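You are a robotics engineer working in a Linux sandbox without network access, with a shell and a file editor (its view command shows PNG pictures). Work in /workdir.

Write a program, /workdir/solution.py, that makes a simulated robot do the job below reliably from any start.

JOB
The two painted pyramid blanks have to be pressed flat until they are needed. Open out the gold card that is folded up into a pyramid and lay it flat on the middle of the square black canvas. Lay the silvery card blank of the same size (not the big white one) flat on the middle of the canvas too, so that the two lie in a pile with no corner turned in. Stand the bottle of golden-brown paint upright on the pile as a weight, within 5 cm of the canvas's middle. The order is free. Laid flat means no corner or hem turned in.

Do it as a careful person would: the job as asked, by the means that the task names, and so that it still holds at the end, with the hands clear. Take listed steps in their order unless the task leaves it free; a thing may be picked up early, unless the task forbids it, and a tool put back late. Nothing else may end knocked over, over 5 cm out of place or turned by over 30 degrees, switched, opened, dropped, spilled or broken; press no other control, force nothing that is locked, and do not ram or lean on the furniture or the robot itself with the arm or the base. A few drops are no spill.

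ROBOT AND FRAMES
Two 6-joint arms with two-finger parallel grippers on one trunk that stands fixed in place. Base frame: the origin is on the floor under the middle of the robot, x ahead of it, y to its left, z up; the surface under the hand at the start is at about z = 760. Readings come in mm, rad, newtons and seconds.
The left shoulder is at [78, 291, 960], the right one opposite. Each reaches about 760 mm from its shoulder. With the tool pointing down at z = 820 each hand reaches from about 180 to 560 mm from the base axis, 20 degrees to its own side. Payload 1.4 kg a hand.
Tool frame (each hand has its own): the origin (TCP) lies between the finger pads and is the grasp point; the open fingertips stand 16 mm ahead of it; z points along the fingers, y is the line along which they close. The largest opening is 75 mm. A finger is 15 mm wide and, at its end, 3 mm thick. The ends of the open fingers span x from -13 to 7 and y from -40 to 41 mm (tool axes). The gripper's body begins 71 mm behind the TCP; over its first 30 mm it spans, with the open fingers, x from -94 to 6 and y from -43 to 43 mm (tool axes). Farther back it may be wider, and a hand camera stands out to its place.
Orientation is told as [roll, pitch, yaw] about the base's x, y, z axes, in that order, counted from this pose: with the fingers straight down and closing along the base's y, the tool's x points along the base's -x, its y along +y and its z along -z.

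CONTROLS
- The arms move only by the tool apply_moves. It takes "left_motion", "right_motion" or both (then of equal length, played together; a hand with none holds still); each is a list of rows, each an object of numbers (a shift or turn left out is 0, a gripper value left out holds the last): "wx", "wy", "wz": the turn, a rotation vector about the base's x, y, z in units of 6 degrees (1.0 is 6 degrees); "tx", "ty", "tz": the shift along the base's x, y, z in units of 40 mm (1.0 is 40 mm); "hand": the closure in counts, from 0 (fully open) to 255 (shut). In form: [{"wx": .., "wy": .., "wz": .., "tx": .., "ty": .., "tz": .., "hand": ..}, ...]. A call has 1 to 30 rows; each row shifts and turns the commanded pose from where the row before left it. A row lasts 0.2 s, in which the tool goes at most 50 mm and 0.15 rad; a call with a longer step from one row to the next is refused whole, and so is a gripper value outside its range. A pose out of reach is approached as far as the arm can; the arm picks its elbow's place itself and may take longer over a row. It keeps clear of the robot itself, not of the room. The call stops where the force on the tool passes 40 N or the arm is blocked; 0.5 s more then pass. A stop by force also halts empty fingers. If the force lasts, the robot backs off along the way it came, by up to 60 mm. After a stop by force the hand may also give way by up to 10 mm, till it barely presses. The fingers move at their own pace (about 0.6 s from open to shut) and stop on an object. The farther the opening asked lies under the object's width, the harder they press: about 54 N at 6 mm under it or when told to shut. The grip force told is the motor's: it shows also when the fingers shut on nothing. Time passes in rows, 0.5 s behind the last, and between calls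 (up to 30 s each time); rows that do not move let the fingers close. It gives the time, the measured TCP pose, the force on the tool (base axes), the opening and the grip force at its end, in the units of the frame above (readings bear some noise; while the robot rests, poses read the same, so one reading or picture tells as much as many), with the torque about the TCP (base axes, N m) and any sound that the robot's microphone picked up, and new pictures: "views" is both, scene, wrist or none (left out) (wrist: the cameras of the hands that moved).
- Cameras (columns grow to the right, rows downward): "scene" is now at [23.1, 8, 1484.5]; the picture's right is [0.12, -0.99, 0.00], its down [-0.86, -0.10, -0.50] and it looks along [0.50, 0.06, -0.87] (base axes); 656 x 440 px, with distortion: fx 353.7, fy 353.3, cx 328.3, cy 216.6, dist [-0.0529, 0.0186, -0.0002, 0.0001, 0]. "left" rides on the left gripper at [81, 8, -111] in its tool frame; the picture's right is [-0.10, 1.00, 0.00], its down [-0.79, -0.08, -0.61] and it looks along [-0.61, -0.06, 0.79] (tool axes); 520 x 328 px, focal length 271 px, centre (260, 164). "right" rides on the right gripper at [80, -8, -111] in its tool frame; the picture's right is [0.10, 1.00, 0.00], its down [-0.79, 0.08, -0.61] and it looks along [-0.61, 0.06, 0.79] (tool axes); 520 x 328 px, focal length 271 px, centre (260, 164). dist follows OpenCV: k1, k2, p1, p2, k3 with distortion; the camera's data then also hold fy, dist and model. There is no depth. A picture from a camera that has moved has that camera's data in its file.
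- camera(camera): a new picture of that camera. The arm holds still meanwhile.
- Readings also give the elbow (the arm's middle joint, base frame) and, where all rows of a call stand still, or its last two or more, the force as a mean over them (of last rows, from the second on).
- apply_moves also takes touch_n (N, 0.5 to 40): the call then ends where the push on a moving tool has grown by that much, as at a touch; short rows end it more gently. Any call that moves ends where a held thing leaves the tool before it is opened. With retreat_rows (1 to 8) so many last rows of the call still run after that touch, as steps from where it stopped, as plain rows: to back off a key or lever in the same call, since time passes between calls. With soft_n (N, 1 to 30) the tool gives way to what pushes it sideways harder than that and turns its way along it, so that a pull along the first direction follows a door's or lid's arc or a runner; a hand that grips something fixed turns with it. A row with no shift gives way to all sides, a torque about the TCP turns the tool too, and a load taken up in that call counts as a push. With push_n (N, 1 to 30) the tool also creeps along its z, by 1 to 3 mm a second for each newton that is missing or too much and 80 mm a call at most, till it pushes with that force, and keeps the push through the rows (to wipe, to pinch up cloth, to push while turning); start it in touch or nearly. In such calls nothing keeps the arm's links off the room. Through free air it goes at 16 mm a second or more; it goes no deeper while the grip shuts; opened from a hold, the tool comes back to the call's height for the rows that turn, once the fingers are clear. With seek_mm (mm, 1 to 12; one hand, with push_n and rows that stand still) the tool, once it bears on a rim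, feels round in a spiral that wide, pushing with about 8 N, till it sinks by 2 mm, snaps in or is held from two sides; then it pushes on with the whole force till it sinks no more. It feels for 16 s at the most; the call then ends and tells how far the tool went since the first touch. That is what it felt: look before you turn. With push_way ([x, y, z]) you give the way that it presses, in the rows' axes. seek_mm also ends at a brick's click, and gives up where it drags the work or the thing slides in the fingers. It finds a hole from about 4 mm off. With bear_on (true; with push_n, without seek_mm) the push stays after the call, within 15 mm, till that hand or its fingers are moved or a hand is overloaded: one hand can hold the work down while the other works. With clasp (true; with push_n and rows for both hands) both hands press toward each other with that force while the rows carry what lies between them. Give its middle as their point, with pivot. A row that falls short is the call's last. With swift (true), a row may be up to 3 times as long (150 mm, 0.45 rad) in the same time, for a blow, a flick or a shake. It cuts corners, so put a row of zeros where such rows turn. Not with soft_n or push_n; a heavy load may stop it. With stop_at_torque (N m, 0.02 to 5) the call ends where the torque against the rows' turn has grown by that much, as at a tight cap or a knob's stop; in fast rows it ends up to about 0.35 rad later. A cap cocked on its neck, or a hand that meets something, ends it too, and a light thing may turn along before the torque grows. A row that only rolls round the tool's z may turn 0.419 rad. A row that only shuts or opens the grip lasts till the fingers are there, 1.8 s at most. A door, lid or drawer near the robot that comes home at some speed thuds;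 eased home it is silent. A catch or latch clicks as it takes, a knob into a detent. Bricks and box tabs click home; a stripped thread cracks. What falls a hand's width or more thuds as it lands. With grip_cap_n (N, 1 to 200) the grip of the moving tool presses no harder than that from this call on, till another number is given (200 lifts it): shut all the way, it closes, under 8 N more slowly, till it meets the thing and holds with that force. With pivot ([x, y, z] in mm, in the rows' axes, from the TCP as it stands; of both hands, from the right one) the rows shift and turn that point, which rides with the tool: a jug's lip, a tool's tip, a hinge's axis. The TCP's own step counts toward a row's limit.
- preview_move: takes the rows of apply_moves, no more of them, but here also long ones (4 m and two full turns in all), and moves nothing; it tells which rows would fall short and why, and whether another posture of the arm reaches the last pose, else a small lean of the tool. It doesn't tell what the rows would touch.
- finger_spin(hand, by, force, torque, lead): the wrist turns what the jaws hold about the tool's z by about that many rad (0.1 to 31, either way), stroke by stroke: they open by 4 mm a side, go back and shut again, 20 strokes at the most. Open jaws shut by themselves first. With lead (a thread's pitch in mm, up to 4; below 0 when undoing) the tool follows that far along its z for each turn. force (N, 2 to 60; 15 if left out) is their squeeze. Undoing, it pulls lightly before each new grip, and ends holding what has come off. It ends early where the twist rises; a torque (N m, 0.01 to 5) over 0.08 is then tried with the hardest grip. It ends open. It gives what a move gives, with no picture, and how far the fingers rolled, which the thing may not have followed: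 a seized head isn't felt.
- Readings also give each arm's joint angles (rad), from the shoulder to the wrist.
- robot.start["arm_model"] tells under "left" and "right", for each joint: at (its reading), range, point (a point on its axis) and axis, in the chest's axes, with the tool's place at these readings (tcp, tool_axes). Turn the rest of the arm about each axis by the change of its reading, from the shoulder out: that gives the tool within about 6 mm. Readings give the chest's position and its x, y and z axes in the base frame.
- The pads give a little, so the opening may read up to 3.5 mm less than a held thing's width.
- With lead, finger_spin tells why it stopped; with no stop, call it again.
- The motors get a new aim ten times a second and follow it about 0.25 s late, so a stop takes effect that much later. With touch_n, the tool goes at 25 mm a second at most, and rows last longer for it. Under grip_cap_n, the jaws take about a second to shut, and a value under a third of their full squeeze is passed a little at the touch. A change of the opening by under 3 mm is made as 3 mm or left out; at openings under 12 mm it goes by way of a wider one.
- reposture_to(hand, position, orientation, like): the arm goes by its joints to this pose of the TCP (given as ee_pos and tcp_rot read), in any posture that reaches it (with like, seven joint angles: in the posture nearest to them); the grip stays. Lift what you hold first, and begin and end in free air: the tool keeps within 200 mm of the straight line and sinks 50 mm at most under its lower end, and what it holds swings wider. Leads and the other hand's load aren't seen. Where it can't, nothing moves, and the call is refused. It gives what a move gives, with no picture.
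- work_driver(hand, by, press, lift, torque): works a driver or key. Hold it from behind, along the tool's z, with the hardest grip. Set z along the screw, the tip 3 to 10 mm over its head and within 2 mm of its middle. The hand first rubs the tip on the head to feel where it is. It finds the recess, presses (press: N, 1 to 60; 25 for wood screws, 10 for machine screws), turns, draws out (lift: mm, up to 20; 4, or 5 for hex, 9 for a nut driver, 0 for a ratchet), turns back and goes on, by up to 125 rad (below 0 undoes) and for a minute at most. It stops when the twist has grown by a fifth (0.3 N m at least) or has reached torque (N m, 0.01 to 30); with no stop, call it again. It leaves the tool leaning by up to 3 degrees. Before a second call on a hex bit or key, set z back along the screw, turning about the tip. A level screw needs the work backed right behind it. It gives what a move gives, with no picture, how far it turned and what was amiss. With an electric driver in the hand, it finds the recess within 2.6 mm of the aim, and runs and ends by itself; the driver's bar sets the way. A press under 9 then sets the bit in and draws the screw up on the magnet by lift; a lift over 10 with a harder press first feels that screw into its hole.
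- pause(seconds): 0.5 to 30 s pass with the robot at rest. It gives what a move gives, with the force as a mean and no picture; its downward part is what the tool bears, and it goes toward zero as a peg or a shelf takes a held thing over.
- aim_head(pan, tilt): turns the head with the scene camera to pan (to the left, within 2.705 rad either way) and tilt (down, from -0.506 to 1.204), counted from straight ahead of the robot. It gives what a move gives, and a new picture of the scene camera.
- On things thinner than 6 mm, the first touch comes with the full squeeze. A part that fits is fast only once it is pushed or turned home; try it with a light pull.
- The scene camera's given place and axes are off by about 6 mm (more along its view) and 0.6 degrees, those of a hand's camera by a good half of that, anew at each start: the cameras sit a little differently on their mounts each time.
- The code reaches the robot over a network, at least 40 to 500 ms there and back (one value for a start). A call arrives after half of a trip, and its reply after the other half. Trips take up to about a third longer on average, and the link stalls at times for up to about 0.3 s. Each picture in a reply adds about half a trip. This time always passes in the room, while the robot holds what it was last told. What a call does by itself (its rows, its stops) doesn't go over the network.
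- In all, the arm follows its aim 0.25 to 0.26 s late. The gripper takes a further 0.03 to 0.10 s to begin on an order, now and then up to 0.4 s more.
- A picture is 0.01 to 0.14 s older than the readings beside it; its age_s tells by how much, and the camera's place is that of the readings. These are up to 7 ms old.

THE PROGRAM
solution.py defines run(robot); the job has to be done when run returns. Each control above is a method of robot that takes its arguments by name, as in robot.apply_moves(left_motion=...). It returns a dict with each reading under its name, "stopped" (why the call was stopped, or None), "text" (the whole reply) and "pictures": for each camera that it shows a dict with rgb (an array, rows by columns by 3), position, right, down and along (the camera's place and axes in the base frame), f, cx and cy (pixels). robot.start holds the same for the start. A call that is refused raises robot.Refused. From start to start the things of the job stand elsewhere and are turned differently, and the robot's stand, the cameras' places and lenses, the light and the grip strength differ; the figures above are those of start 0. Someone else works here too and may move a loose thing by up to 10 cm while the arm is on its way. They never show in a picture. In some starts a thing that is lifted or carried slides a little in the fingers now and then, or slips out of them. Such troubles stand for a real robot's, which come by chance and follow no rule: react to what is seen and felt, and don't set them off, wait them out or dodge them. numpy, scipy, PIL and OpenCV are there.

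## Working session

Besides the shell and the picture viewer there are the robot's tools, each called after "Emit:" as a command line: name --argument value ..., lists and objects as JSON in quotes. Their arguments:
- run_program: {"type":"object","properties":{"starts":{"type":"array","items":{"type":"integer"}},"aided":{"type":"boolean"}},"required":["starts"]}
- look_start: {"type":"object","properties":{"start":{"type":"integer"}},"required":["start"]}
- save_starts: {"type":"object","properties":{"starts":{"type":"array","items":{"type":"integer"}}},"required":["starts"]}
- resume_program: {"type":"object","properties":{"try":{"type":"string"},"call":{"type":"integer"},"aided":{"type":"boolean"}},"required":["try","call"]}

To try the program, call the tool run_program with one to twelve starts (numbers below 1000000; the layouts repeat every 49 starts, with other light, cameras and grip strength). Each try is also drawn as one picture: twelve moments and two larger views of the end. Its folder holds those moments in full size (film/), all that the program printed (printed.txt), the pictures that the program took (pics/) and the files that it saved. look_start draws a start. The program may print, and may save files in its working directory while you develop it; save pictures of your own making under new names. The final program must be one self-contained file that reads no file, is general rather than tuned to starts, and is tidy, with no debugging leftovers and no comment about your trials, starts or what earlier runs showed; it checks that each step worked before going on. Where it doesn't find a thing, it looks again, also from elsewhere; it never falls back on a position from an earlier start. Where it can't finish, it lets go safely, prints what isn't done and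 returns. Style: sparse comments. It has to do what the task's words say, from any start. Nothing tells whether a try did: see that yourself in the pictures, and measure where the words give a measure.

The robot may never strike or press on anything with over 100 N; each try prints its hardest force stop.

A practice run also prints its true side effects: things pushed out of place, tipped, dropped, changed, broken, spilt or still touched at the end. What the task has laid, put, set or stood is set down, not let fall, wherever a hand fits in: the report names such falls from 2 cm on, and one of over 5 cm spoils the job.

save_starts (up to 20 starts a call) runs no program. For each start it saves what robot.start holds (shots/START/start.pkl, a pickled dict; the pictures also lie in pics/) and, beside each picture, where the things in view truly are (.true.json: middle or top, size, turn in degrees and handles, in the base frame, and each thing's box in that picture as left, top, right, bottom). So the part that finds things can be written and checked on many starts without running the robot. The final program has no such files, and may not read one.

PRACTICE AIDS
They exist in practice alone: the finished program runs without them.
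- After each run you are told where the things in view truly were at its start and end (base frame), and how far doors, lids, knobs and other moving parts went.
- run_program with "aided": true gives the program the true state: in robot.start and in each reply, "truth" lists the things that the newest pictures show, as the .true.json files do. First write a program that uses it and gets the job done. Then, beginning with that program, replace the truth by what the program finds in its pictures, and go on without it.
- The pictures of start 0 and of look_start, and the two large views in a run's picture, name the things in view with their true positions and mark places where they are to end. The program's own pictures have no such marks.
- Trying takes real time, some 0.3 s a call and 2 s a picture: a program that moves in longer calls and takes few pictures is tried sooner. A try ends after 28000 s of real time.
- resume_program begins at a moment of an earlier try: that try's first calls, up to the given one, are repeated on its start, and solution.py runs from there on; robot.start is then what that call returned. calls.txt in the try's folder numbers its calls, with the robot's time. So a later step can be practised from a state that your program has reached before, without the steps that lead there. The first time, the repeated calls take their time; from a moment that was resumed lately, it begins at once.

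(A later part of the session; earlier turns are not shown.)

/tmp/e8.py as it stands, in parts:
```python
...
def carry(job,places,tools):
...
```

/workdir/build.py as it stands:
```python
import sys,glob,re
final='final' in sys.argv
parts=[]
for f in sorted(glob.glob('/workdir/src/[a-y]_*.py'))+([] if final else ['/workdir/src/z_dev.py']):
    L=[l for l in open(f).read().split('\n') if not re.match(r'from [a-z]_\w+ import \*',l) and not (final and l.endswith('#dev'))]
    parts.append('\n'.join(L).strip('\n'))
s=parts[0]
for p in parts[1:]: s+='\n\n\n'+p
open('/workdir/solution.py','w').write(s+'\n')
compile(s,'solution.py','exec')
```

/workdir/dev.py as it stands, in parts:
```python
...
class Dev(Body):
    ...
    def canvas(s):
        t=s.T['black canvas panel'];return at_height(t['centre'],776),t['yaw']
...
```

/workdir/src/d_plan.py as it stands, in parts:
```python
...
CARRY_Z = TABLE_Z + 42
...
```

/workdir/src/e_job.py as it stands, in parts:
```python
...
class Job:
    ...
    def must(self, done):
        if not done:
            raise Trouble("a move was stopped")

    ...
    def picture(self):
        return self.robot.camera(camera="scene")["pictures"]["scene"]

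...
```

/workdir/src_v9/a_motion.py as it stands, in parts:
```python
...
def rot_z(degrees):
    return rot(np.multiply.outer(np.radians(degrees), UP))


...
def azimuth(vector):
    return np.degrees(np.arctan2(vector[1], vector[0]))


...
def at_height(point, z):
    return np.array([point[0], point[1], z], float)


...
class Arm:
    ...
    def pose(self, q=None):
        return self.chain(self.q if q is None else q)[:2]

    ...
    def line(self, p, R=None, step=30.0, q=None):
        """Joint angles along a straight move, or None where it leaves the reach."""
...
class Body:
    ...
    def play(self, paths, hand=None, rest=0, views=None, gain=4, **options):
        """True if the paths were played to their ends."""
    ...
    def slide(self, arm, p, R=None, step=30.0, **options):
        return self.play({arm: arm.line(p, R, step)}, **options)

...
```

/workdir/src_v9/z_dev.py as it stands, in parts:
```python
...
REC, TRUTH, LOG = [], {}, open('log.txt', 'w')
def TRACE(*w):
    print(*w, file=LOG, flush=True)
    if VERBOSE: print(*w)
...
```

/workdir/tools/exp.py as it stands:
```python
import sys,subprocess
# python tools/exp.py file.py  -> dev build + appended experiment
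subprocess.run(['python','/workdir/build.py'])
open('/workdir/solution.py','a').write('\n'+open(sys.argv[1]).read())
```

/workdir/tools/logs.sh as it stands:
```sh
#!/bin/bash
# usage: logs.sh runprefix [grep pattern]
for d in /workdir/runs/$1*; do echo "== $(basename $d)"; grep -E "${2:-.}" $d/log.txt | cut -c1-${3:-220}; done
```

View /workdir/view/a.png

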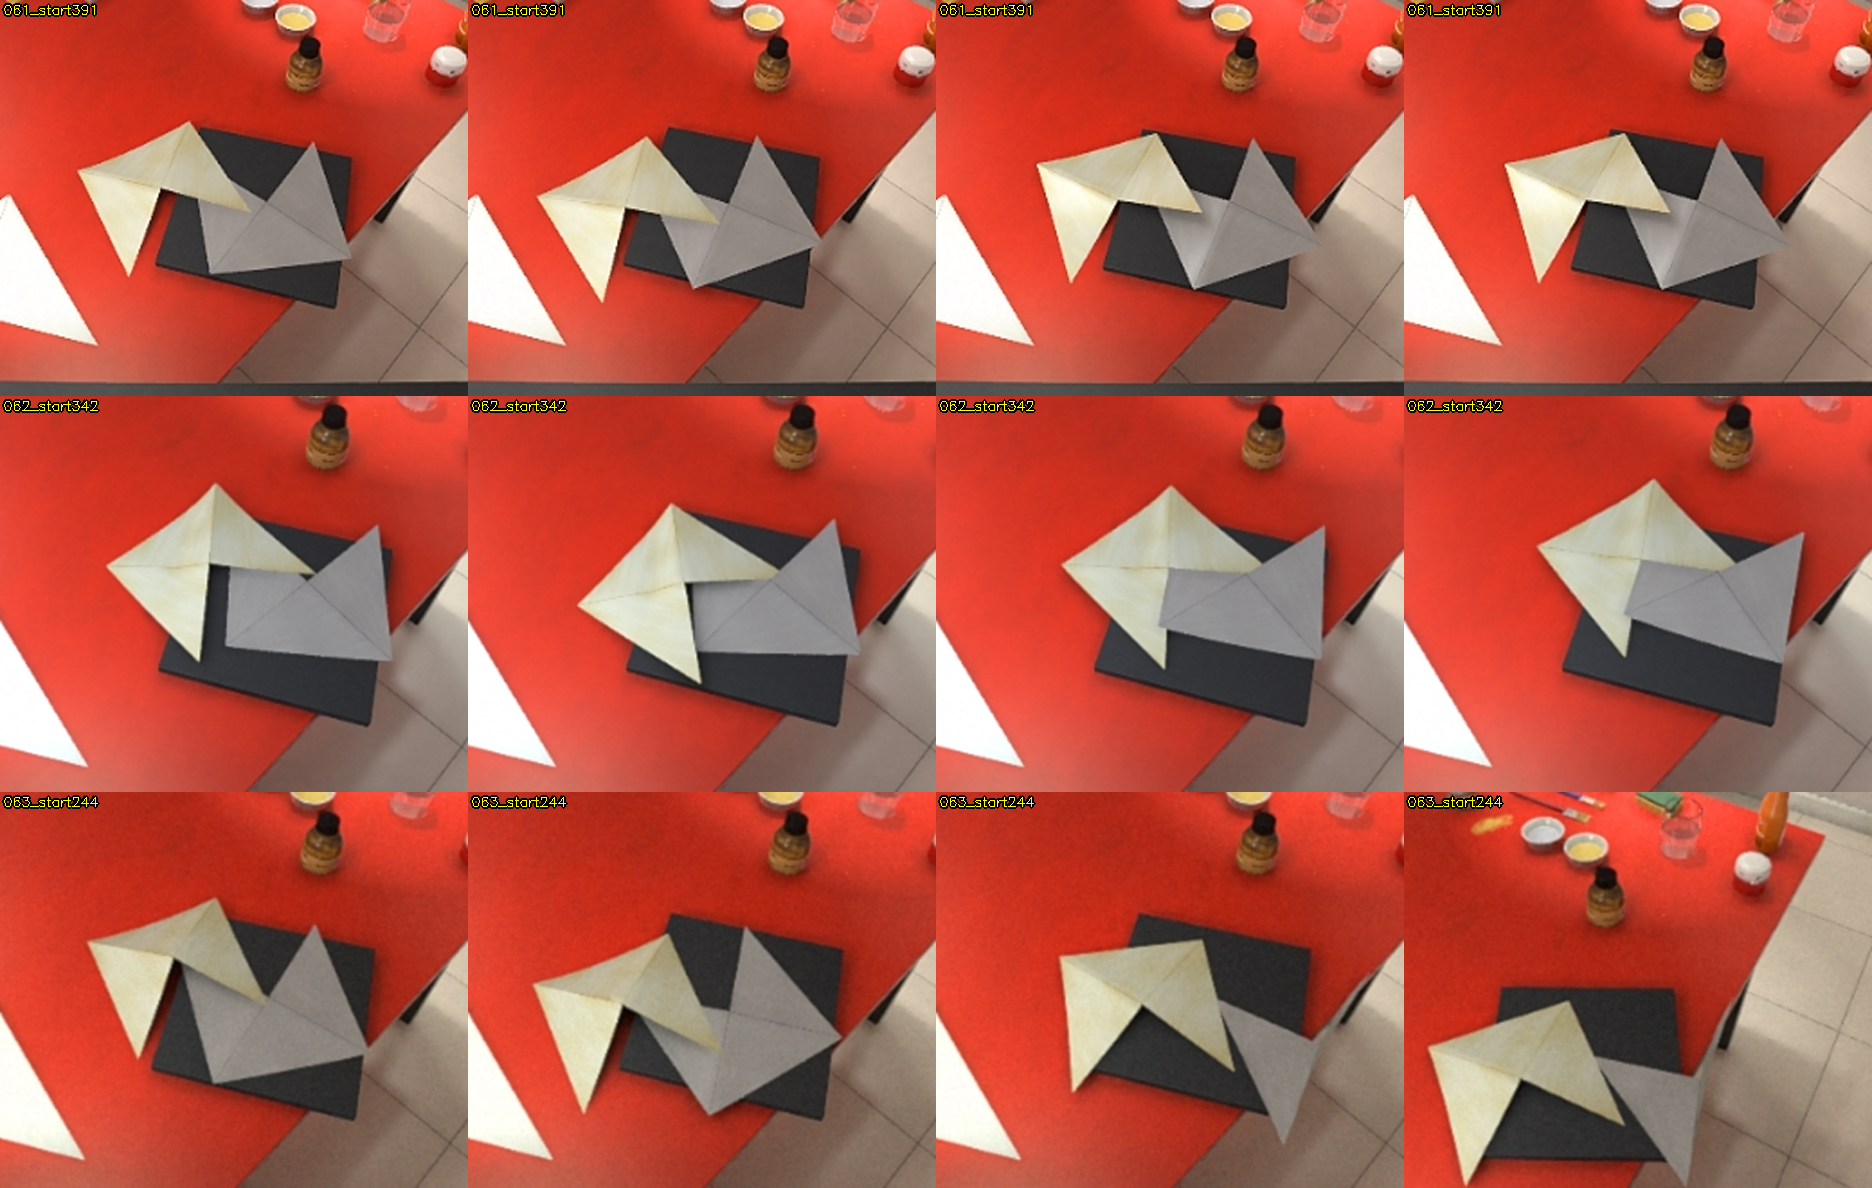

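Emit:
run_program --starts '[244,342,391,195,207,256]' --aided true

```text
start 244: the program ran to its end; ended at 287 s after 154 calls; force stops 0; side effects: none; picture: runs/064_start244/film.png
truly, at the start (base frame, mm): folded gold pyramid middle [625.0, 260.0, 792.0], its own corners [[532.0, 179.0, 767.0], [539.0, 172.0, 767.0], [747.0, 227.0, 762.0], [599.0, 384.0, 762.0]], 73% lying open; middle of the canvas top [447.0, -100.0, 775.0], turned -15.0 degrees; top silver blank middle [590.0, 220.0, 764.0], its own corners [[759.0, 194.0, 764.0], [649.0, 381.0, 761.0], [461.0, 268.0, 767.0], [565.0, 82.0, 766.0]], 100% lying open; gold paint bottle middle [736.0, -203.0, 807.0], turned 180.0 degrees; black canvas panel middle [447.0, -100.0, 768.0], turned -15.0 degrees; big white pyramid blank middle [303.0, 353.0, 761.0], its own corners [[93.0, 367.0, 762.0], [231.0, 138.0, 761.0], [474.0, 313.0, 764.0], [320.0, 525.0, 765.0]], 100% lying open
truly, at the end (base frame, mm): folded gold pyramid middle [461.0, -106.0, 777.0], its own corners [[306.0, -172.0, 778.0], [499.0, -270.0, 778.0], [596.0, -78.0, 782.0], [404.0, 20.0, 781.0]], 100% lying open; middle of the canvas top [447.0, -100.0, 775.0], turned -15.0 degrees; top silver blank middle [445.0, -112.0, 776.0], its own corners [[613.0, -81.0, 777.0], [448.0, 59.0, 777.0], [308.0, -110.0, 779.0], [468.0, -251.0, 779.0]], 100% lying open; gold paint bottle middle [450.0, -115.0, 824.0], turned -158.0 degrees; big white pyramid blank middle [303.0, 353.0, 761.0], its own corners [[93.0, 367.0, 762.0], [231.0, 138.0, 761.0], [474.0, 313.0, 764.0], [320.0, 525.0, 765.0]], 100% lying open; dish of white glue middle [64.0, 523.0, 774.0], turned 135.0 degrees; gold paint cap middle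 [450.0, -115.0, 866.0], turned -158.0 degrees
truly, parts that move: dial turns from 0 (shut) to 355 (open) degrees: 0 at the start, 0 to 0 on the way, 0 at the end
Trouble: the bottle was not brought all the way
Done.

start 342: the program ran to its end; ended at 306 s after 159 calls; force stops 0; side effects: none; picture: runs/064_start342/film.png
truly, at the start (base frame, mm): folded gold pyramid middle [625.0, 260.0, 792.0], its own corners [[532.0, 179.0, 767.0], [539.0, 172.0, 767.0], [747.0, 227.0, 762.0], [599.0, 384.0, 762.0]], 73% lying open; middle of the canvas top [447.0, -100.0, 775.0], turned -15.0 degrees; top silver blank middle [590.0, 220.0, 764.0], its own corners [[759.0, 194.0, 764.0], [649.0, 381.0, 761.0], [461.0, 268.0, 767.0], [565.0, 82.0, 766.0]], 100% lying open; gold paint bottle middle [736.0, -203.0, 807.0], turned 180.0 degrees; black canvas panel middle [447.0, -100.0, 768.0], turned -15.0 degrees; big white pyramid blank middle [303.0, 353.0, 761.0], its own corners [[93.0, 367.0, 762.0], [231.0, 138.0, 761.0], [474.0, 313.0, 764.0], [320.0, 525.0, 765.0]], 100% lying open
truly, at the end (base frame, mm): folded gold pyramid middle [449.0, -99.0, 777.0], its own corners [[410.0, -262.0, 776.0], [603.0, -167.0, 778.0], [507.0, 26.0, 779.0], [314.0, -69.0, 782.0]], 100% lying open; middle of the canvas top [447.0, -100.0, 775.0], turned -15.0 degrees; top silver blank middle [449.0, -119.0, 777.0], its own corners [[588.0, -18.0, 777.0], [378.0, 37.0, 778.0], [325.0, -176.0, 780.0], [529.0, -234.0, 781.0]], 100% lying open; gold paint bottle middle [446.0, -106.0, 824.0], turned -162.0 degrees; big white pyramid blank middle [303.0, 353.0, 761.0], its own corners [[93.0, 367.0, 762.0], [231.0, 138.0, 761.0], [474.0,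 313.0, 764.0], [320.0, 525.0, 765.0]], 100% lying open; dish of white glue middle [64.0, 523.0, 774.0], turned 135.0 degrees; gold paint cap middle [446.0, -106.0, 866.0], turned -162.0 degrees
truly, parts that move: dial turns from 0 (shut) to 355 (open) degrees: 0 at the start, 0 to 0 on the way, 0 at the end
Done.

start 391: the program ran to its end; ended at 236 s after 112 calls; force stops 0; side effects: none; picture: runs/064_start391/film.png
truly, at the start (base frame, mm): folded gold pyramid middle [625.0, 260.0, 792.0], its own corners [[532.0, 179.0, 767.0], [539.0, 172.0, 767.0], [747.0, 227.0, 762.0], [599.0, 384.0, 762.0]], 73% lying open; middle of the canvas top [447.0, -100.0, 775.0], turned -15.0 degrees; top silver blank middle [590.0, 220.0, 764.0], its own corners [[759.0, 194.0, 764.0], [649.0, 381.0, 761.0], [461.0, 268.0, 767.0], [565.0, 82.0, 766.0]], 100% lying open; gold paint bottle middle [736.0, -203.0, 807.0], turned 180.0 degrees; black canvas panel middle [447.0, -100.0, 768.0], turned -15.0 degrees; big white pyramid blank middle [303.0, 353.0, 761.0], its own corners [[93.0, 367.0, 762.0], [231.0, 138.0, 761.0], [474.0, 313.0, 764.0], [320.0, 525.0, 765.0]], 100% lying open
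truly, at the end (base frame, mm): folded gold pyramid middle [451.0, -102.0, 778.0], its own corners [[322.0, -210.0, 778.0], [534.0, -248.0, 780.0], [572.0, -36.0, 782.0], [360.0, 2.0, 781.0]], 100% lying open; middle of the canvas top [447.0, -100.0, 775.0], turned -15.0 degrees; top silver blank middle [444.0, -106.0, 776.0], its own corners [[583.0, -6.0, 777.0], [374.0, 51.0, 777.0], [318.0, -162.0, 778.0], [523.0, -222.0, 779.0]], 100% lying open; gold paint bottle middle [445.0, -104.0, 824.0], turned -161.0 degrees; big white pyramid blank middle [303.0, 353.0, 761.0], its own corners [[93.0, 367.0, 762.0], [231.0, 138.0, 761.0], [474.0, 313.0, 764.0], [320.0, 525.0, 765.0]], 100% lying open; dish of white glue middle [64.0, 523.0, 774.0], turned 135.0 degrees; gold paint cap middle [445.0, -104.0, 866.0], turned -161.0 degrees
truly, parts that move: dial turns from 0 (shut) to 355 (open) degrees: 0 at the start, 0 to 0 on the way, 0 at the end
Done.

start 195: the program ran to its end; ended at 290 s after 134 calls; force stops 0; side effects: none; picture: runs/064_start195/film.png
truly, at the start (base frame, mm): folded gold pyramid middle [625.0, 260.0, 792.0], its own corners [[532.0, 179.0, 767.0], [539.0, 172.0, 767.0], [747.0, 227.0, 762.0], [599.0, 384.0, 762.0]], 73% lying open; middle of the canvas top [447.0, -100.0, 775.0], turned -15.0 degrees; top silver blank middle [590.0, 220.0, 764.0], its own corners [[759.0, 194.0, 764.0], [649.0, 381.0, 761.0], [461.0, 268.0, 767.0], [565.0, 82.0, 766.0]], 100% lying open; gold paint bottle middle [736.0, -203.0, 807.0], turned 180.0 degrees; black canvas panel middle [447.0, -100.0, 768.0], turned -15.0 degrees; big white pyramid blank middle [303.0, 353.0, 761.0], its own corners [[93.0, 367.0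, 762.0], [231.0, 138.0, 761.0], [474.0, 313.0, 764.0], [320.0, 525.0, 765.0]], 100% lying open
truly, at the end (base frame, mm): folded gold pyramid middle [455.0, -106.0, 777.0], its own corners [[353.0, -239.0, 776.0], [568.0, -231.0, 777.0], [560.0, -16.0, 780.0], [345.0, -24.0, 782.0]], 100% lying open; middle of the canvas top [447.0, -100.0, 775.0], turned -15.0 degrees; top silver blank middle [444.0, -108.0, 777.0], its own corners [[599.0, -35.0, 777.0], [404.0, 59.0, 778.0], [311.0, -139.0, 778.0], [501.0, -236.0, 779.0]], 100% lying open; gold paint bottle middle [450.0, -110.0, 824.0], turned -162.0 degrees; big white pyramid blank middle [303.0, 353.0, 761.0], its own corners [[93.0, 367.0, 762.0], [231.0, 138.0, 761.0], [474.0, 313.0, 764.0], [320.0, 525.0, 765.0]], 100% lying open; dish of white glue middle [64.0, 523.0, 774.0], turned 135.0 degrees; gold paint cap middle [450.0, -110.0, 866.0], turned -162.0 degrees
truly, parts that move: dial turns from 0 (shut) to 355 (open) degrees: 0 at the start, 0 to 0 on the way, 0 at the end; small spray bottle trigger turns from 0 (shut) to 20 (open) degrees: -0 at the start, -0 to -0 on the way, -0 at the end
Done.

start 207: the program ran to its end; ended at 290 s after 158 calls; force stops 0; side effects: none; picture: runs/064_start207/film.png
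truly, at the start (base frame, mm): folded gold pyramid middle [555.0, 331.0, 792.0], its own corners [[461.0, 250.0, 767.0], [468.0, 243.0, 767.0], [676.0, 298.0, 762.0], [528.0, 454.0, 762.0]], 73% lying open; middle of the canvas top [474.0, -112.0, 775.0], turned 130.0 degrees; top silver blank middle [519.0, 291.0, 764.0], its own corners [[688.0, 265.0, 764.0], [579.0, 451.0, 761.0], [390.0, 339.0, 767.0], [494.0, 153.0, 766.0]], 100% lying open; gold paint bottle middle [672.0, -29.0, 807.0], turned 47.0 degrees; black canvas panel middle [474.0, -112.0, 768.0], turned 130.0 degrees; big white pyramid blank middle [232.0, 424.0, 761.0], its own corners [[23.0, 438.0, 762.0], [160.0, 208.0, 761.0], [403.0, 383.0, 764.0], [249.0, 596.0, 765.0]], 100% lying open; gold paint cap middle [672.0, -29.0, 849.0], turned 47.0 degrees
truly, at the end (base frame, mm): folded gold pyramid middle [491.0, -112.0, 777.0], its own corners [[324.0, -137.0, 777.0], [486.0, -280.0, 778.0], [629.0, -119.0, 782.0], [468.0, 24.0, 781.0]], 100% lying open; middle of the canvas top [475.0, -112.0, 775.0], turned 130.0 degrees; top silver blank middle [479.0, -122.0, 777.0], its own corners [[649.0, -146.0, 777.0], [537.0, 40.0, 778.0], [350.0, -75.0, 778.0], [456.0, -260.0, 779.0]], 100% lying open; gold paint bottle middle [473.0, -113.0, 824.0], turned 49.0 degrees; big white pyramid blank middle [232.0, 424.0, 761.0], its own corners [[23.0, 438.0, 762.0], [160.0, 208.0, 761.0], [403.0, 383.0, 764.0], [249.0, 596.0, 765.0]], 100% lying open; dish of white glue middle [-7.0, 594.0, 774.0], turned 135.0 degrees
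truly, parts that move: dial turns from 0 (shut) to 355 (open) degrees: 0 at the start, 0 to 0 on the way, 0 at the end
Trouble: the bottle was not brought all the way
Done.

start 256: the program ran to its end; ended at 347 s after 187 calls; force stops 0; side effects: none; picture: runs/064_start256/film.png
truly, at the start (base frame, mm): folded gold pyramid middle [555.0, 331.0, 792.0], its own corners [[461.0, 250.0, 767.0], [468.0, 243.0, 767.0], [676.0, 298.0, 762.0], [528.0, 454.0, 762.0]], 73% lying open; middle of the canvas top [474.0, -112.0, 775.0], turned 130.0 degrees; top silver blank middle [519.0, 291.0, 764.0], its own corners [[688.0, 265.0, 764.0], [579.0, 451.0, 761.0], [390.0, 339.0, 767.0], [494.0, 153.0, 766.0]], 100% lying open; gold paint bottle middle [672.0, -29.0, 807.0], turned 47.0 degrees; black canvas panel middle [474.0, -112.0, 768.0], turned 130.0 degrees; big white pyramid blank middle [232.0, 424.0, 761.0], its own corners [[23.0, 438.0, 762.0], [160.0, 208.0, 761.0], [403.0, 383.0, 764.0], [249.0, 596.0, 765.0]], 100% lying open; gold paint cap middle [672.0, -29.0, 849.0], turned 47.0 degrees
truly, at the end (base frame, mm): folded gold pyramid middle [495.0, -118.0, 777.0], its own corners [[446.0, -279.0, 779.0], [645.0, -195.0, 776.0], [560.0, 3.0, 783.0], [362.0, -81.0, 781.0]], 100% lying open; middle of the canvas top [475.0, -112.0, 775.0], turned 130.0 degrees; top silver blank middle [465.0, -131.0, 777.0], its own corners [[621.0, -202.0, 778.0], [566.0, 8.0, 777.0], [354.0, -49.0, 779.0], [403.0, -257.0, 779.0]], 100% lying open; gold paint bottle middle [475.0, -124.0, 824.0], turned 61.0 degrees; big white pyramid blank middle [232.0, 424.0, 761.0], its own corners [[23.0, 438.0, 762.0], [160.0, 208.0, 761.0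], [403.0, 383.0, 764.0], [249.0, 596.0, 765.0]], 100% lying open; gold paint cap middle [475.0, -124.0, 866.0], turned 61.0 degrees
truly, parts that move: dial turns from 0 (shut) to 355 (open) degrees: 0 at the start, 0 to 0 on the way, 0 at the end
Done.
```

```bash
cd /workdir; bash tools/logs.sh 064 'LOOK|Trouble|slid|pin |STOP|room|bottle over|^cap' 125 | sed 's/can \[[^]]*\]//; s/\[0\.[0-9].*//' | tr -s ' ' | cut -c1-130
```

```text
== 064_start195
[3] LOOK sil [168, 333, 29, 0] gold [187, 366, 222, 88] bot [294, -108, 760] 
room [0. 0. 0.] az 56 bottle gap 105 [ 74. 80. 86. 91. 94. 100.] {'snag': (0.0, 0.0), 'strain': 0, 'stand': 175, 'clutter
[44] LOOK sil [2, 28, 62, 0] gold [6, 97, 264, 88] bot [295, -107, 760] 
[50] LOOK sil [5, 13, 62, 0] gold [10, 84, 264, 88] bot [294, -107, 760] 
[63] LOOK sil [7, 9, 63, 0] gold [20, 52, 269, 30] bot [295, -107, 760] 
pin [ 2. -69. 1.] 29 apart [-21. -73. 0.] [0. 0.]
slid [-21. -73. 0.] [-16. -72. 2.]
[89] LOOK sil [5, 13, 65, 0] gold [7, -19, 272, 29] bot [295, -108, 760] 
cap 36.3
bottle over 36.3 sag 14 9 true z 43.0 tilt 2 at [ -8. -15.]
[134] LOOK sil [4, 13, 63, 0] gold [7, -24, 271, 7] bot [2, -8, 778] 
== 064_start207
[3] LOOK sil [62, 411, 31, 0] gold [80, 442, 222, 88] bot [199, 84, 760] 
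room [0. 0. 0.] az 58 bottle gap 37 [76. 85. 88. 83. 77. 72.] {'snag': (0.0, 0.0), 'strain': 0, 'stand': 105, 'clutter': -35,
[45] LOOK sil [21, 21, 32, 0] gold [34, 90, 235, 88] bot [198, 83, 760] 
[51] LOOK sil [13, 7, 31, 0] gold [33, 80, 596, 88] bot [198, 83, 760] 
[65] LOOK sil [12, 5, 31, 0] gold [15, 49, 598, 34] bot [199, 82, 760] 
pin [-34. -59. 1.] 30 apart [-25. -66. 0.] [0. 0.]
slid [-25. -66. 0.] [-24. -64. 0.]
[91] LOOK sil [13, 9, 30, 0] gold [-14, -3, 586, 31] bot [199, 83, 760] 
cap 35.7
 STOP call 113 stopped in row 5 (right hand): the held thing left the tool; the commanded pose is now the measured one []
bottle over 0.0 sag 14 0 true z 0.0 tilt 0 at [193. 83.]
Trouble: the bottle was not brought all the way
[119] LOOK sil [17, 6, 30, 0] gold [-6, -6, 587, 34] bot [195, 83, 760] 
cap 35.7
bottle over 35.7 sag 14 10 true z 42.0 tilt 2 at [-15. -6.]
[158] LOOK sil [21, 4, 31, 0] gold [0, -15, 588, 0] bot [-3, 1, 778] 
== 064_start244
[3] LOOK sil [164, 332, 30, 0] gold [182, 365, 222, 88] bot [293, -105, 760] 
room [0. 0. 0.] az 57 bottle gap 128 [75. 80. 82. 84. 87. 88.] {'snag': (0.0, 0.0), 'strain': 0, 'stand': 127, 'clutter': -52
[44] LOOK sil [12, 34, 50, 0] gold [23, 83, 238, 88] bot [293, -104, 760] 
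[50] LOOK sil [6, 11, 50, 0] gold [21, 64, 240, 88] bot [293, -104, 760] 
[63] LOOK sil [10, 8, 50, 0] gold [25, 49, 242, 26] bot [292, -104, 760] 
pin [-29. -63. 1.] 28 apart [-33. -67. 0.] [6. 6.]
slid [-33. -67. 0.] [-29. -68. 2.]
[89] LOOK sil [7, 10, 48, 0] gold [0, -15, 243, 24] bot [293, -105, 760] 
cap 36.5
 STOP call 108 stopped in row 9 (right hand): the held thing left the tool; the commanded pose is now the measured one []
bottle over 0.0 sag 14 0 true z 0.0 tilt 0 at [227. -90.]
Trouble: the bottle was not brought all the way
[114] LOOK sil [7, 9, 49, 0] gold [2, -16, 243, 25] bot [230, -90, 760] 
cap 36.2
bottle over 36.2 sag 14 7 true z 45.0 tilt 1 at [-10. -13.]
[154] LOOK sil [10, 5, 48, 0] gold [4, -22, 242, 0] bot [3, -12, 778] 
== 064_start256
[3] LOOK sil [66, 425, 30, 0] gold [87, 462, 221, 88] bot [213, 88, 760] 
room [0. 0. 0.] az 57 bottle gap 37 [75. 82. 83. 85. 85. 86.] {'snag': (0.0, 0.0), 'strain': 0, 'stand': 143, 'clutter': -46,
[45] LOOK sil [12, 15, 45, 0] gold [31, 138, 279, 87] bot [212, 88, 760] 
[50] LOOK sil [11, 15, 45, 0] gold [30, 140, 279, 88] bot [211, 87, 760] 
[63] LOOK sil [-3, 5, 42, 0] gold [39, 144, 287, 52] bot [218, 86, 760] 
pin [-71. 8. 1.] 60 apart [ -49. -165. 0.] [795. 79.]
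slid [ 50. -75. 0.] [ 51. -73. 0.]
[87] LOOK sil [-8, -21, 11, 0] gold [93, 78, 291, 45] bot [260, 76, 760] 
pin [-56. -63. 1.] 51 apart [-111. -117. 0.] [527. 44.]
slid [ -6. -90. 0.] [ -3. -88. 1.]
[115] LOOK sil [-1, -16, 13, 0] gold [99, -5, 297, 35] bot [262, 77, 760] 
pin [-107. 49. 1.] 20 apart [-108. -29. 0.] [14. 14.]
slid [-87. -23. 0.] [-83. -21. 0.]
[143] LOOK sil [6, -9, 15, 0] gold [27, -18, 293, 18] bot [262, 76, 760] 
cap 36.1
bottle over 36.1 sag 14 11 true z 43.0 tilt 2 at [ -8. -16.]
[187] LOOK sil [8, -12, 15, 0] gold [30, -22, 293, 5] bot [2, -10, 778] 
== 064_start342
[3] LOOK sil [162, 336, 30, 0] gold [182, 370, 223, 88] bot [301, -104, 760] 
room [0. 0. 0.] az 57 bottle gap 128 [75. 78. 81. 83. 85. 88.] {'snag': (0.0, 0.0), 'strain': 0, 'stand': 140, 'clutter': -50
[43] LOOK sil [9, 21, 48, 0] gold [21, 110, 260, 88] bot [303, -103, 760] 
[49] LOOK sil [7, 13, 49, 0] gold [20, 104, 262, 88] bot [301, -102, 760] 
[62] LOOK sil [6, 10, 48, 0] gold [29, 66, 267, 31] bot [300, -101, 760] 
pin [ -6. -75. 1.] 36 apart [-35. -83. 0.] [0. 0.]
slid [-35. -83. 0.] [-28. -86. 3.]
[88] LOOK sil [-1, -53, 74, 0] gold [-9, 21, 299, 18] bot [299, -105, 760] 
pin [ 31. -113. 1.] 33 apart [ 11. -103. 0.] [-0. -0.]
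slid [ 9. -90. 0.] [ 9. -89. 2.]
[112] LOOK sil [1, -51, 76, 0] gold [4, -67, 297, 14] bot [300, -106, 760] 
slid [ 3. 60. 0.] [ 4. 57. -1.]
[124] LOOK sil [5, 4, 75, 0] gold [8, -11, 296, 9] bot [300, -103, 760] 
cap 36.2
bottle over 36.2 sag 14 11 true z 39.0 tilt 3 at [-15. -12.]
[159] LOOK sil [7, 1, 75, 0] gold [11, -15, 296, 5] bot [-1, -4, 778] 
== 064_start391
[3] LOOK sil [163, 334, 30, 0] gold [181, 367, 222, 88] bot [297, -104, 760] 
room [0. 0. 0.] az 57 bottle gap 105 [ 75. 80. 85. 89. 94. 100.] {'snag': (0.0, 0.0), 'strain': 0, 'stand': 179, 'clutter
[33] LOOK sil [-19, 30, 69, 0] gold [-17, 57, 250, 88] bot [297, -104, 760] 
[39] LOOK sil [-5, 14, 71, 0] gold [-2, 42, 253, 88] bot [296, -104, 760] 
[53] LOOK sil [-4, 10, 70, 0] gold [-9, 5, 256, 27] bot [297, -103, 760] 
pin [-25. -68. 1.] 28 apart [ -5. -26. 0.] [0. 0.]
slid [ -5. -26. 0.] [ -3. -26. 0.]
[77] LOOK sil [0, 20, 74, 0] gold [-1, -13, 259, 32] bot [297, -103, 760] 
cap 36.4
bottle over 36.4 sag 14 9 true z 42.0 tilt 3 at [-16. -12.]
[112] LOOK sil [1, 17, 74, 0] gold [1, -20, 260, 3] bot [-2, -2, 778] 
```

```bash
cd /workdir && cat > /tmp/e10.py <<'E'
def draw_silver(self, scene, carry, z):
    body, arm = self.body, self.right
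    self.must(body.slide(arm, at_height(arm.pose()[0], z), step=8))
    p, R = arm.pose()
    for i in range(0,31,2):
        path=[arm.q]
        for grip, turn in zip(carry.grips[max(i-1,0):i+1], carry.turns[max(i-1,0):i+1]):
            path += arm.line(p + grip - at_height(carry.grips[0], CARRY_Z), rot_z(turn) @ R, 16, path[-1]) or []
        body.play({arm:path}); self.picture()
        T=TRUTH;S=np.array(T['top silver blank']['own_corners'],float);G=np.array(T['folded gold pyramid']['own_corners'],float)
        az=azimuth(S[0]+S[1]-S[2]-S[3]);m=S.mean(0);m[2]=760
        can=T['black canvas panel'];c=np.array(can['centre'],float);c[2]=760
        dep=135-abs(((G-c)@rot_z(scene.canvas[2]))[:,:2]).max(1)
        TRACE('DRAW',i,'lift',round(carry.grips[i,2]-CARRY_Z),'az',round(az),'silz',(S[:,2]-760).astype(int),'gold',((G-m)@rot_z(az)).round().astype(int)[1:].tolist(),'dep',dep[1:].round())
    raise SystemExit
Job.draw_silver=draw_silver
_r2=run
def run(robot):
    try: _r2(robot)
    except SystemExit: pass
E
python tools/exp.py /tmp/e10.py
```

```text
(no output)
```

Emit:
run_program --starts '[256,342,166]' --aided true

```text
start 256: the program ran to its end; ended at 107 s after 76 calls; force stops 0; side effects: none; picture: runs/065_start256/film.png
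truly, at the start (base frame, mm): folded gold pyramid middle [555.0, 331.0, 792.0], its own corners [[461.0, 250.0, 767.0], [468.0, 243.0, 767.0], [676.0, 298.0, 762.0], [528.0, 454.0, 762.0]], 73% lying open; middle of the canvas top [474.0, -112.0, 775.0], turned 130.0 degrees; top silver blank middle [519.0, 291.0, 764.0], its own corners [[688.0, 265.0, 764.0], [579.0, 451.0, 761.0], [390.0, 339.0, 767.0], [494.0, 153.0, 766.0]], 100% lying open; gold paint bottle middle [672.0, -29.0, 807.0], turned 47.0 degrees; black canvas panel middle [474.0, -112.0, 768.0], turned 130.0 degrees; big white pyramid blank middle [232.0, 424.0, 761.0], its own corners [[23.0, 438.0, 762.0], [160.0, 208.0, 761.0], [403.0, 383.0, 764.0], [249.0, 596.0, 765.0]], 100% lying open; gold paint cap middle [672.0, -29.0, 849.0], turned 47.0 degrees
truly, at the end (base frame, mm): folded gold pyramid middle [500.0, 22.0, 798.0], its own corners [[460.0, -102.0, 790.0], [496.0, -108.0, 790.0], [617.0, 68.0, 761.0], [404.0, 104.0, 762.0]], 80% lying open; middle of the canvas top [474.0, -112.0, 775.0], turned 130.0 degrees; top silver blank middle [469.0, -114.0, 777.0], its own corners [[639.0, -94.0, 777.0], [485.0, 57.0, 777.0], [333.0, -101.0, 779.0], [482.0, -253.0, 779.0]], 100% lying open; gold paint bottle middle [672.0, -29.0, 807.0], turned 47.0 degrees; black canvas panel middle [474.0, -112.0, 768.0], turned 130.0 degrees; dial middle [679.0, -410.0, 808.0], turned to 0.0 degrees (shut 0.0, open 355.0); kitchen timer middle [679.0, -410.0, 777.0], turned 145.0 degrees; big white pyramid blank middle [232.0, 424.0, 761.0], its own corners [[23.0, 438.0, 762.0], [160.0, 208.0, 761.0], [403.0, 383.0, 764.0], [249.0, 596.0, 765.0]], 100% lying open; gold paint cap middle [672.0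, -29.0, 849.0], turned 47.0 degrees; brush rinsing jar middle [813.0, -318.0, 807.0], turned 135.0 degrees; dish of gold paint middle [827.0, -134.0, 774.0], turned 135.0 degrees; small spray bottle middle [799.0, -502.0, 872.0], turned 155.0 degrees
truly, parts that move: dial turns from 0 (shut) to 355 (open) degrees: 0 at the start, 0 to 0 on the way, 0 at the end

start 342: the program ran to its end; ended at 106 s after 72 calls; force stops 0; side effects: none; picture: runs/065_start342/film.png
truly, at the start (base frame, mm): folded gold pyramid middle [625.0, 260.0, 792.0], its own corners [[532.0, 179.0, 767.0], [539.0, 172.0, 767.0], [747.0, 227.0, 762.0], [599.0, 384.0, 762.0]], 73% lying open; middle of the canvas top [447.0, -100.0, 775.0], turned -15.0 degrees; top silver blank middle [590.0, 220.0, 764.0], its own corners [[759.0, 194.0, 764.0], [649.0, 381.0, 761.0], [461.0, 268.0, 767.0], [565.0, 82.0, 766.0]], 100% lying open; gold paint bottle middle [736.0, -203.0, 807.0], turned 180.0 degrees; black canvas panel middle [447.0, -100.0, 768.0], turned -15.0 degrees; big white pyramid blank middle [303.0, 353.0, 761.0], its own corners [[93.0, 367.0, 762.0], [231.0, 138.0, 761.0], [474.0, 313.0, 764.0], [320.0, 525.0, 765.0]], 100% lying open
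truly, at the end (base frame, mm): folded gold pyramid middle [484.0, -5.0, 802.0], its own corners [[442.0, -128.0, 780.0], [483.0, -134.0, 778.0], [602.0, 46.0, 775.0], [389.0, 81.0, 776.0]], 81% lying open; middle of the canvas top [447.0, -100.0, 775.0], turned -15.0 degrees; top silver blank middle [447.0, -98.0, 777.0], its own corners [[618.0, -80.0, 777.0], [465.0, 73.0, 774.0], [311.0, -84.0, 779.0], [458.0, -238.0, 780.0]], 100% lying open; gold paint bottle middle [736.0, -203.0, 807.0], turned 180.0 degrees; black canvas panel middle [447.0, -100.0, 768.0], turned -15.0 degrees; gold paint cap middle [736.0, -203.0, 849.0], turned 180.0 degrees; big white pyramid blank middle [303.0, 353.0, 761.0], its own corners [[93.0, 367.0, 762.0], [231.0, 138.0, 761.0], [474.0, 313.0, 764.0], [320.0, 525.0, 765.0]], 100% lying open; dish of white glue middle [64.0, 523.0, 774.0], turned 135.0 degrees; dial middle [750.0, -481.0, 808.0], turned to 0.0 degrees (shut 0.0, open 355.0); kitchen timer middle [750.0, -481.0, 777.0], turned 145.0 degrees
truly, parts that move: dial turns from 0 (shut) to 355 (open) degrees: 0 at the start, 0 to 0 on the way, 0 at the end

start 166: the program ran to its end; ended at 180 s after 115 calls; force stops 0; side effects: none; picture: runs/065_start166/film.png
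truly, at the start (base frame, mm): folded gold pyramid middle [676.0, 192.0, 789.0], its own corners [[552.0, 202.0, 762.0], [551.0, 189.0, 763.0], [739.0, 82.0, 760.0], [745.0, 298.0, 760.0]], 75% lying open; middle of the canvas top [366.0, 4.0, 775.0], turned 90.0 degrees; top silver blank middle [622.0, 189.0, 761.0], its own corners [[724.0, 51.0, 761.0], [778.0, 260.0, 760.0], [565.0, 314.0, 763.0], [507.0, 109.0, 763.0]], 100% lying open; gold paint bottle middle [629.0, -228.0, 807.0], turned 117.0 degrees; black canvas panel middle [366.0, 4.0, 768.0], turned 90.0 degrees; dial middle [240.0, -420.0, 808.0], turned to 0.0 degrees (shut 0.0, open 355.0); kitchen timer middle [240.0, -420.0, 777.0], turned 100.0 degrees; gold paint cap middle [629.0, -228.0, 849.0], turned 117.0 degrees; dish of gold paint middle [540.0, -330.0, 774.0], turned 90.0 degrees; brush rinsing jar middle [400.0, -450.0, 807.0], turned 90.0 degrees
truly, at the end (base frame, mm): folded gold pyramid middle [430.0, 80.0, 803.0], its own corners [[330.0, 0.0, 779.0], [356.0, -25.0, 779.0], [556.0, 55.0, 776.0], [400.0, 204.0, 776.0]], 79% lying open; middle of the canvas top [366.0, 4.0, 775.0], turned 90.0 degrees; top silver blank middle [365.0, 12.0, 777.0], its own corners [[532.0, -24.0, 777.0], [435.0, 169.0, 776.0], [240.0, 68.0, 779.0], [331.0, -124.0, 780.0]], 100% lying open; gold paint bottle middle [629.0, -228.0, 807.0], turned 117.0 degrees; black canvas panel middle [366.0, 4.0, 768.0], turned 90.0 degrees; dish of gold paint middle [540.0, -330.0, 774.0], turned 90.0 degrees; dial middle [240.0, -420.0, 808.0], turned to 0.0 degrees (shut 0.0, open 355.0); kitchen timer middle [240.0, -420.0, 777.0], turned 100.0 degrees; brush rinsing jar middle [400.0, -450.0, 807.0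], turned 90.0 degrees; gold paint cap middle [629.0, -228.0, 849.0], turned 117.0 degrees; dish of silver paint middle [640.0, -330.0, 774.0], turned 90.0 degrees; big white pyramid blank middle [514.0, 486.0, 761.0], its own corners [[375.0, 644.0, 762.0], [311.0, 384.0, 761.0], [606.0, 336.0, 764.0], [648.0, 595.0, 765.0]], 100% lying open
truly, parts that move: dial turns from 0 (shut) to 355 (open) degrees: 0 at the start, 0 to 0 on the way, 0 at the end
Trouble: the silver card's corner was missed
```

```bash
cd /workdir && bash tools/logs.sh 065 'DRAW|room' 170 | tr -s ' ' | sed 's/DRAW //'
```

```text
== 065_start166
room [60. 0. 0.] az 39 bottle gap 110 [31. 32. 42. 54. 68. 69.] {'snag': (0.1, 0.0), 'strain': 0, 'stand': 15, 'clutter': 55, 'beside': 23}
room [0. 0. 0.] az 38 bottle gap 113 [29. 31. 45. 66. 69. 69.] {'snag': (0.1, 0.0), 'strain': 0, 'stand': 15, 'clutter': 54, 'beside': 26}
0 lift 0 az -16 silz [ 5 0 4 46] gold [[-93, -25, 4], [117, -73, 0], [63, 135, 1]] dep [-115. -304. -308.]
2 lift 0 az -16 silz [ 5 0 4 46] gold [[-93, -26, 4], [118, -73, 0], [64, 136, 1]] dep [ -81. -271. -274.]
4 lift 22 az -17 silz [ 8 0 4 67] gold [[-92, -26, 20], [118, -69, 0], [65, 139, 0]] dep [ -43. -232. -240.]
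6 lift 22 az -16 silz [ 9 0 4 68] gold [[-92, -26, 21], [118, -69, 0], [65, 140, 0]] dep [ -9. -200. -205.]
8 lift 22 az -11 silz [ 7 0 5 71] gold [[-92, -25, 24], [118, -68, 0], [66, 141, 0]] dep [ 8. -187. -174.]
10 lift 22 az -8 silz [ 3 0 15 72] gold [[-90, -25, 28], [119, -67, 0], [65, 142, 0]] dep [ 26. -176. -148.]
12 lift 22 az -3 silz [ 6 0 22 74] gold [[-90, -26, 30], [119, -67, 0], [65, 142, 0]] dep [ 44. -164. -117.]
14 lift 22 az 5 silz [ 6 0 28 73] gold [[-87, -26, 29], [123, -65, 0], [65, 142, 2]] dep [ 65. -149. -113.]
16 lift 22 az 13 silz [10 0 23 75] gold [[-86, -23, 30], [123, -64, 0], [66, 143, 5]] dep [ 86. -127. -107.]
18 lift 22 az 21 silz [15 0 22 77] gold [[-86, -22, 31], [124, -64, 4], [67, 143, 6]] dep [ 110. -100. -99.]
20 lift 22 az 23 silz [17 5 20 76] gold [[-85, -22, 29], [125, -64, 7], [67, 143, 10]] dep [121. -87. -91.]
22 lift 22 az 23 silz [18 10 19 76] gold [[-86, -22, 29], [125, -64, 7], [66, 143, 13]] dep [132. -73. -81.]
24 lift 22 az 24 silz [18 11 20 77] gold [[-75, -28, 29], [138, -59, 9], [78, 147, 13]] dep [128. -72. -81.]
26 lift 15 az 25 silz [18 14 19 70] gold [[-58, -30, 22], [155, -54, 12], [90, 152, 15]] dep [122. -73. -80.]
28 lift 7 az 25 silz [18 16 19 63] gold [[-49, -35, 18], [166, -48, 16], [90, 153, 16]] dep [111. -67. -71.]
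30 lift 0 az 25 silz [18 17 20 57] gold [[-46, -35, 17], [169, -45, 16], [90, 155, 16]] dep [102. -55. -62.]
== 065_start256
room [0. 0. 0.] az 57 bottle gap 37 [75. 82. 83. 85. 85. 86.] {'snag': (0.0, 0.0), 'strain': 0, 'stand': 143, 'clutter': -46, 'beside': 25}
0 lift 0 az 32 silz [ 1 0 14 42] gold [[-100, -16, 17], [106, -77, 0], [65, 135, 0]] dep [-139. -283. -268.]
2 lift 0 az 35 silz [ 1 0 12 42] gold [[-96, -19, 15], [112, -72, 0], [67, 139, 0]] dep [-104. -259. -249.]
4 lift 9 az 37 silz [ 1 0 18 50] gold [[-94, -19, 22], [114, -70, 0], [67, 140, 0]] dep [ -69. -232. -221.]
6 lift 22 az 39 silz [ 1 0 25 66] gold [[-93, -20, 36], [114, -69, 0], [65, 141, 0]] dep [ -35. -200. -195.]
8 lift 22 az 40 silz [ 1 0 26 66] gold [[-93, -20, 37], [114, -69, 0], [65, 140, 0]] dep [ -14. -176. -175.]
10 lift 22 az 40 silz [ 1 0 29 67] gold [[-92, -20, 39], [114, -69, 0], [66, 141, 0]] dep [ 8. -151. -156.]
12 lift 22 az 41 silz [ 1 1 37 68] gold [[-91, -22, 41], [116, -68, 0], [66, 141, 0]] dep [ 32. -128. -134.]
14 lift 22 az 41 silz [ 0 0 40 68] gold [[-90, -22, 41], [117, -68, 0], [66, 142, 1]] dep [ 40. -105. -129.]
16 lift 22 az 41 silz [ 6 0 39 70] gold [[-89, -23, 43], [118, -67, 1], [65, 142, 1]] dep [ 50. -85. -119.]
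18 lift 22 az 42 silz [15 0 39 69] gold [[-89, -23, 42], [118, -67, 5], [64, 142, 2]] dep [ 61. -63. -110.]
20 lift 22 az 43 silz [17 0 37 70] gold [[-85, -27, 40], [126, -64, 9], [67, 144, 5]] dep [ 82. -51. -96.]
22 lift 22 az 43 silz [17 6 38 72] gold [[-71, -29, 36], [142, -51, 12], [74, 153, 7]] dep [104. -48. -86.]
24 lift 22 az 42 silz [17 17 43 72] gold [[-41, -25, 28], [174, -31, 12], [90, 167, 6]] dep [112. -57. -85.]
26 lift 15 az 43 silz [17 17 34 61] gold [[-25, -26, 19], [190, -13, 12], [84, 174, 7]] dep [128. -71. -79.]
28 lift 7 az 44 silz [17 17 29 54] gold [[-3, -34, 21], [206, 13, 8], [73, 182, 9]] dep [120. -85. -71.]
30 lift 0 az 44 silz [17 17 25 49] gold [[2, -16, 31], [211, 27, 1], [83, 201, 2]] dep [115. -90. -76.]
== 065_start342
room [0. 0. 0.] az 58 bottle gap 128 [76. 80. 84. 87. 88. 88.] {'snag': (0.0, 0.0), 'strain': 0, 'stand': 140, 'clutter': -50, 'beside': 24}
0 lift 0 az 31 silz [ 1 0 9 45] gold [[-101, -16, 13], [107, -72, 0], [62, 139, 0]] dep [-146. -255. -371.]
2 lift 0 az 32 silz [ 1 0 9 46] gold [[-98, -20, 14], [111, -68, 0], [63, 142, 0]] dep [-110. -229. -338.]
4 lift 11 az 34 silz [ 1 0 13 58] gold [[-97, -20, 24], [112, -66, 0], [63, 143, 0]] dep [ -69. -194. -296.]
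6 lift 22 az 36 silz [ 1 0 18 69] gold [[-96, -19, 34], [111, -67, 0], [63, 143, 0]] dep [ -29. -158. -256.]
8 lift 22 az 37 silz [ 1 0 18 71] gold [[-95, -19, 35], [111, -67, 0], [62, 143, 0]] dep [ 5. -127. -220.]
10 lift 22 az 38 silz [ 1 0 18 72] gold [[-95, -19, 36], [112, -66, 0], [62, 144, 0]] dep [ 38. -97. -185.]
12 lift 22 az 40 silz [ 8 0 22 73] gold [[-94, -20, 38], [112, -66, 0], [62, 144, 0]] dep [ 72. -69. -150.]
14 lift 22 az 40 silz [15 1 30 74] gold [[-93, -15, 40], [114, -64, 3], [63, 146, 0]] dep [ 91. -49. -130.]
16 lift 22 az 41 silz [17 0 35 74] gold [[-83, -21, 38], [127, -54, 7], [66, 153, 0]] dep [ 108. -47. -113.]
18 lift 22 az 42 silz [17 0 37 77] gold [[-65, -29, 36], [149, -38, 7], [63, 159, 2]] dep [120. -52. -89.]
20 lift 22 az 42 silz [17 1 39 75] gold [[-50, -40, 32], [164, -26, 7], [60, 162, 6]] dep [107. -56. -72.]
22 lift 22 az 43 silz [17 7 35 75] gold [[-32, -57, 28], [179, -13, 10], [58, 166, 11]] dep [ 86. -60. -55.]
24 lift 22 az 43 silz [17 12 33 75] gold [[-24, -62, 27], [184, -7, 14], [56, 166, 15]] dep [ 82. -52. -36.]
26 lift 15 az 44 silz [17 14 30 66] gold [[-23, -61, 20], [186, -7, 15], [58, 167, 17]] dep [ 84. -49. -34.]
28 lift 7 az 44 silz [17 14 26 61] gold [[-23, -60, 18], [186, -6, 16], [59, 167, 17]] dep [ 84. -45. -28.]
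30 lift 0 az 44 silz [18 15 23 54] gold [[-21, -58, 17], [188, -5, 16], [59, 168, 17]] dep [ 86. -44. -25.]
```

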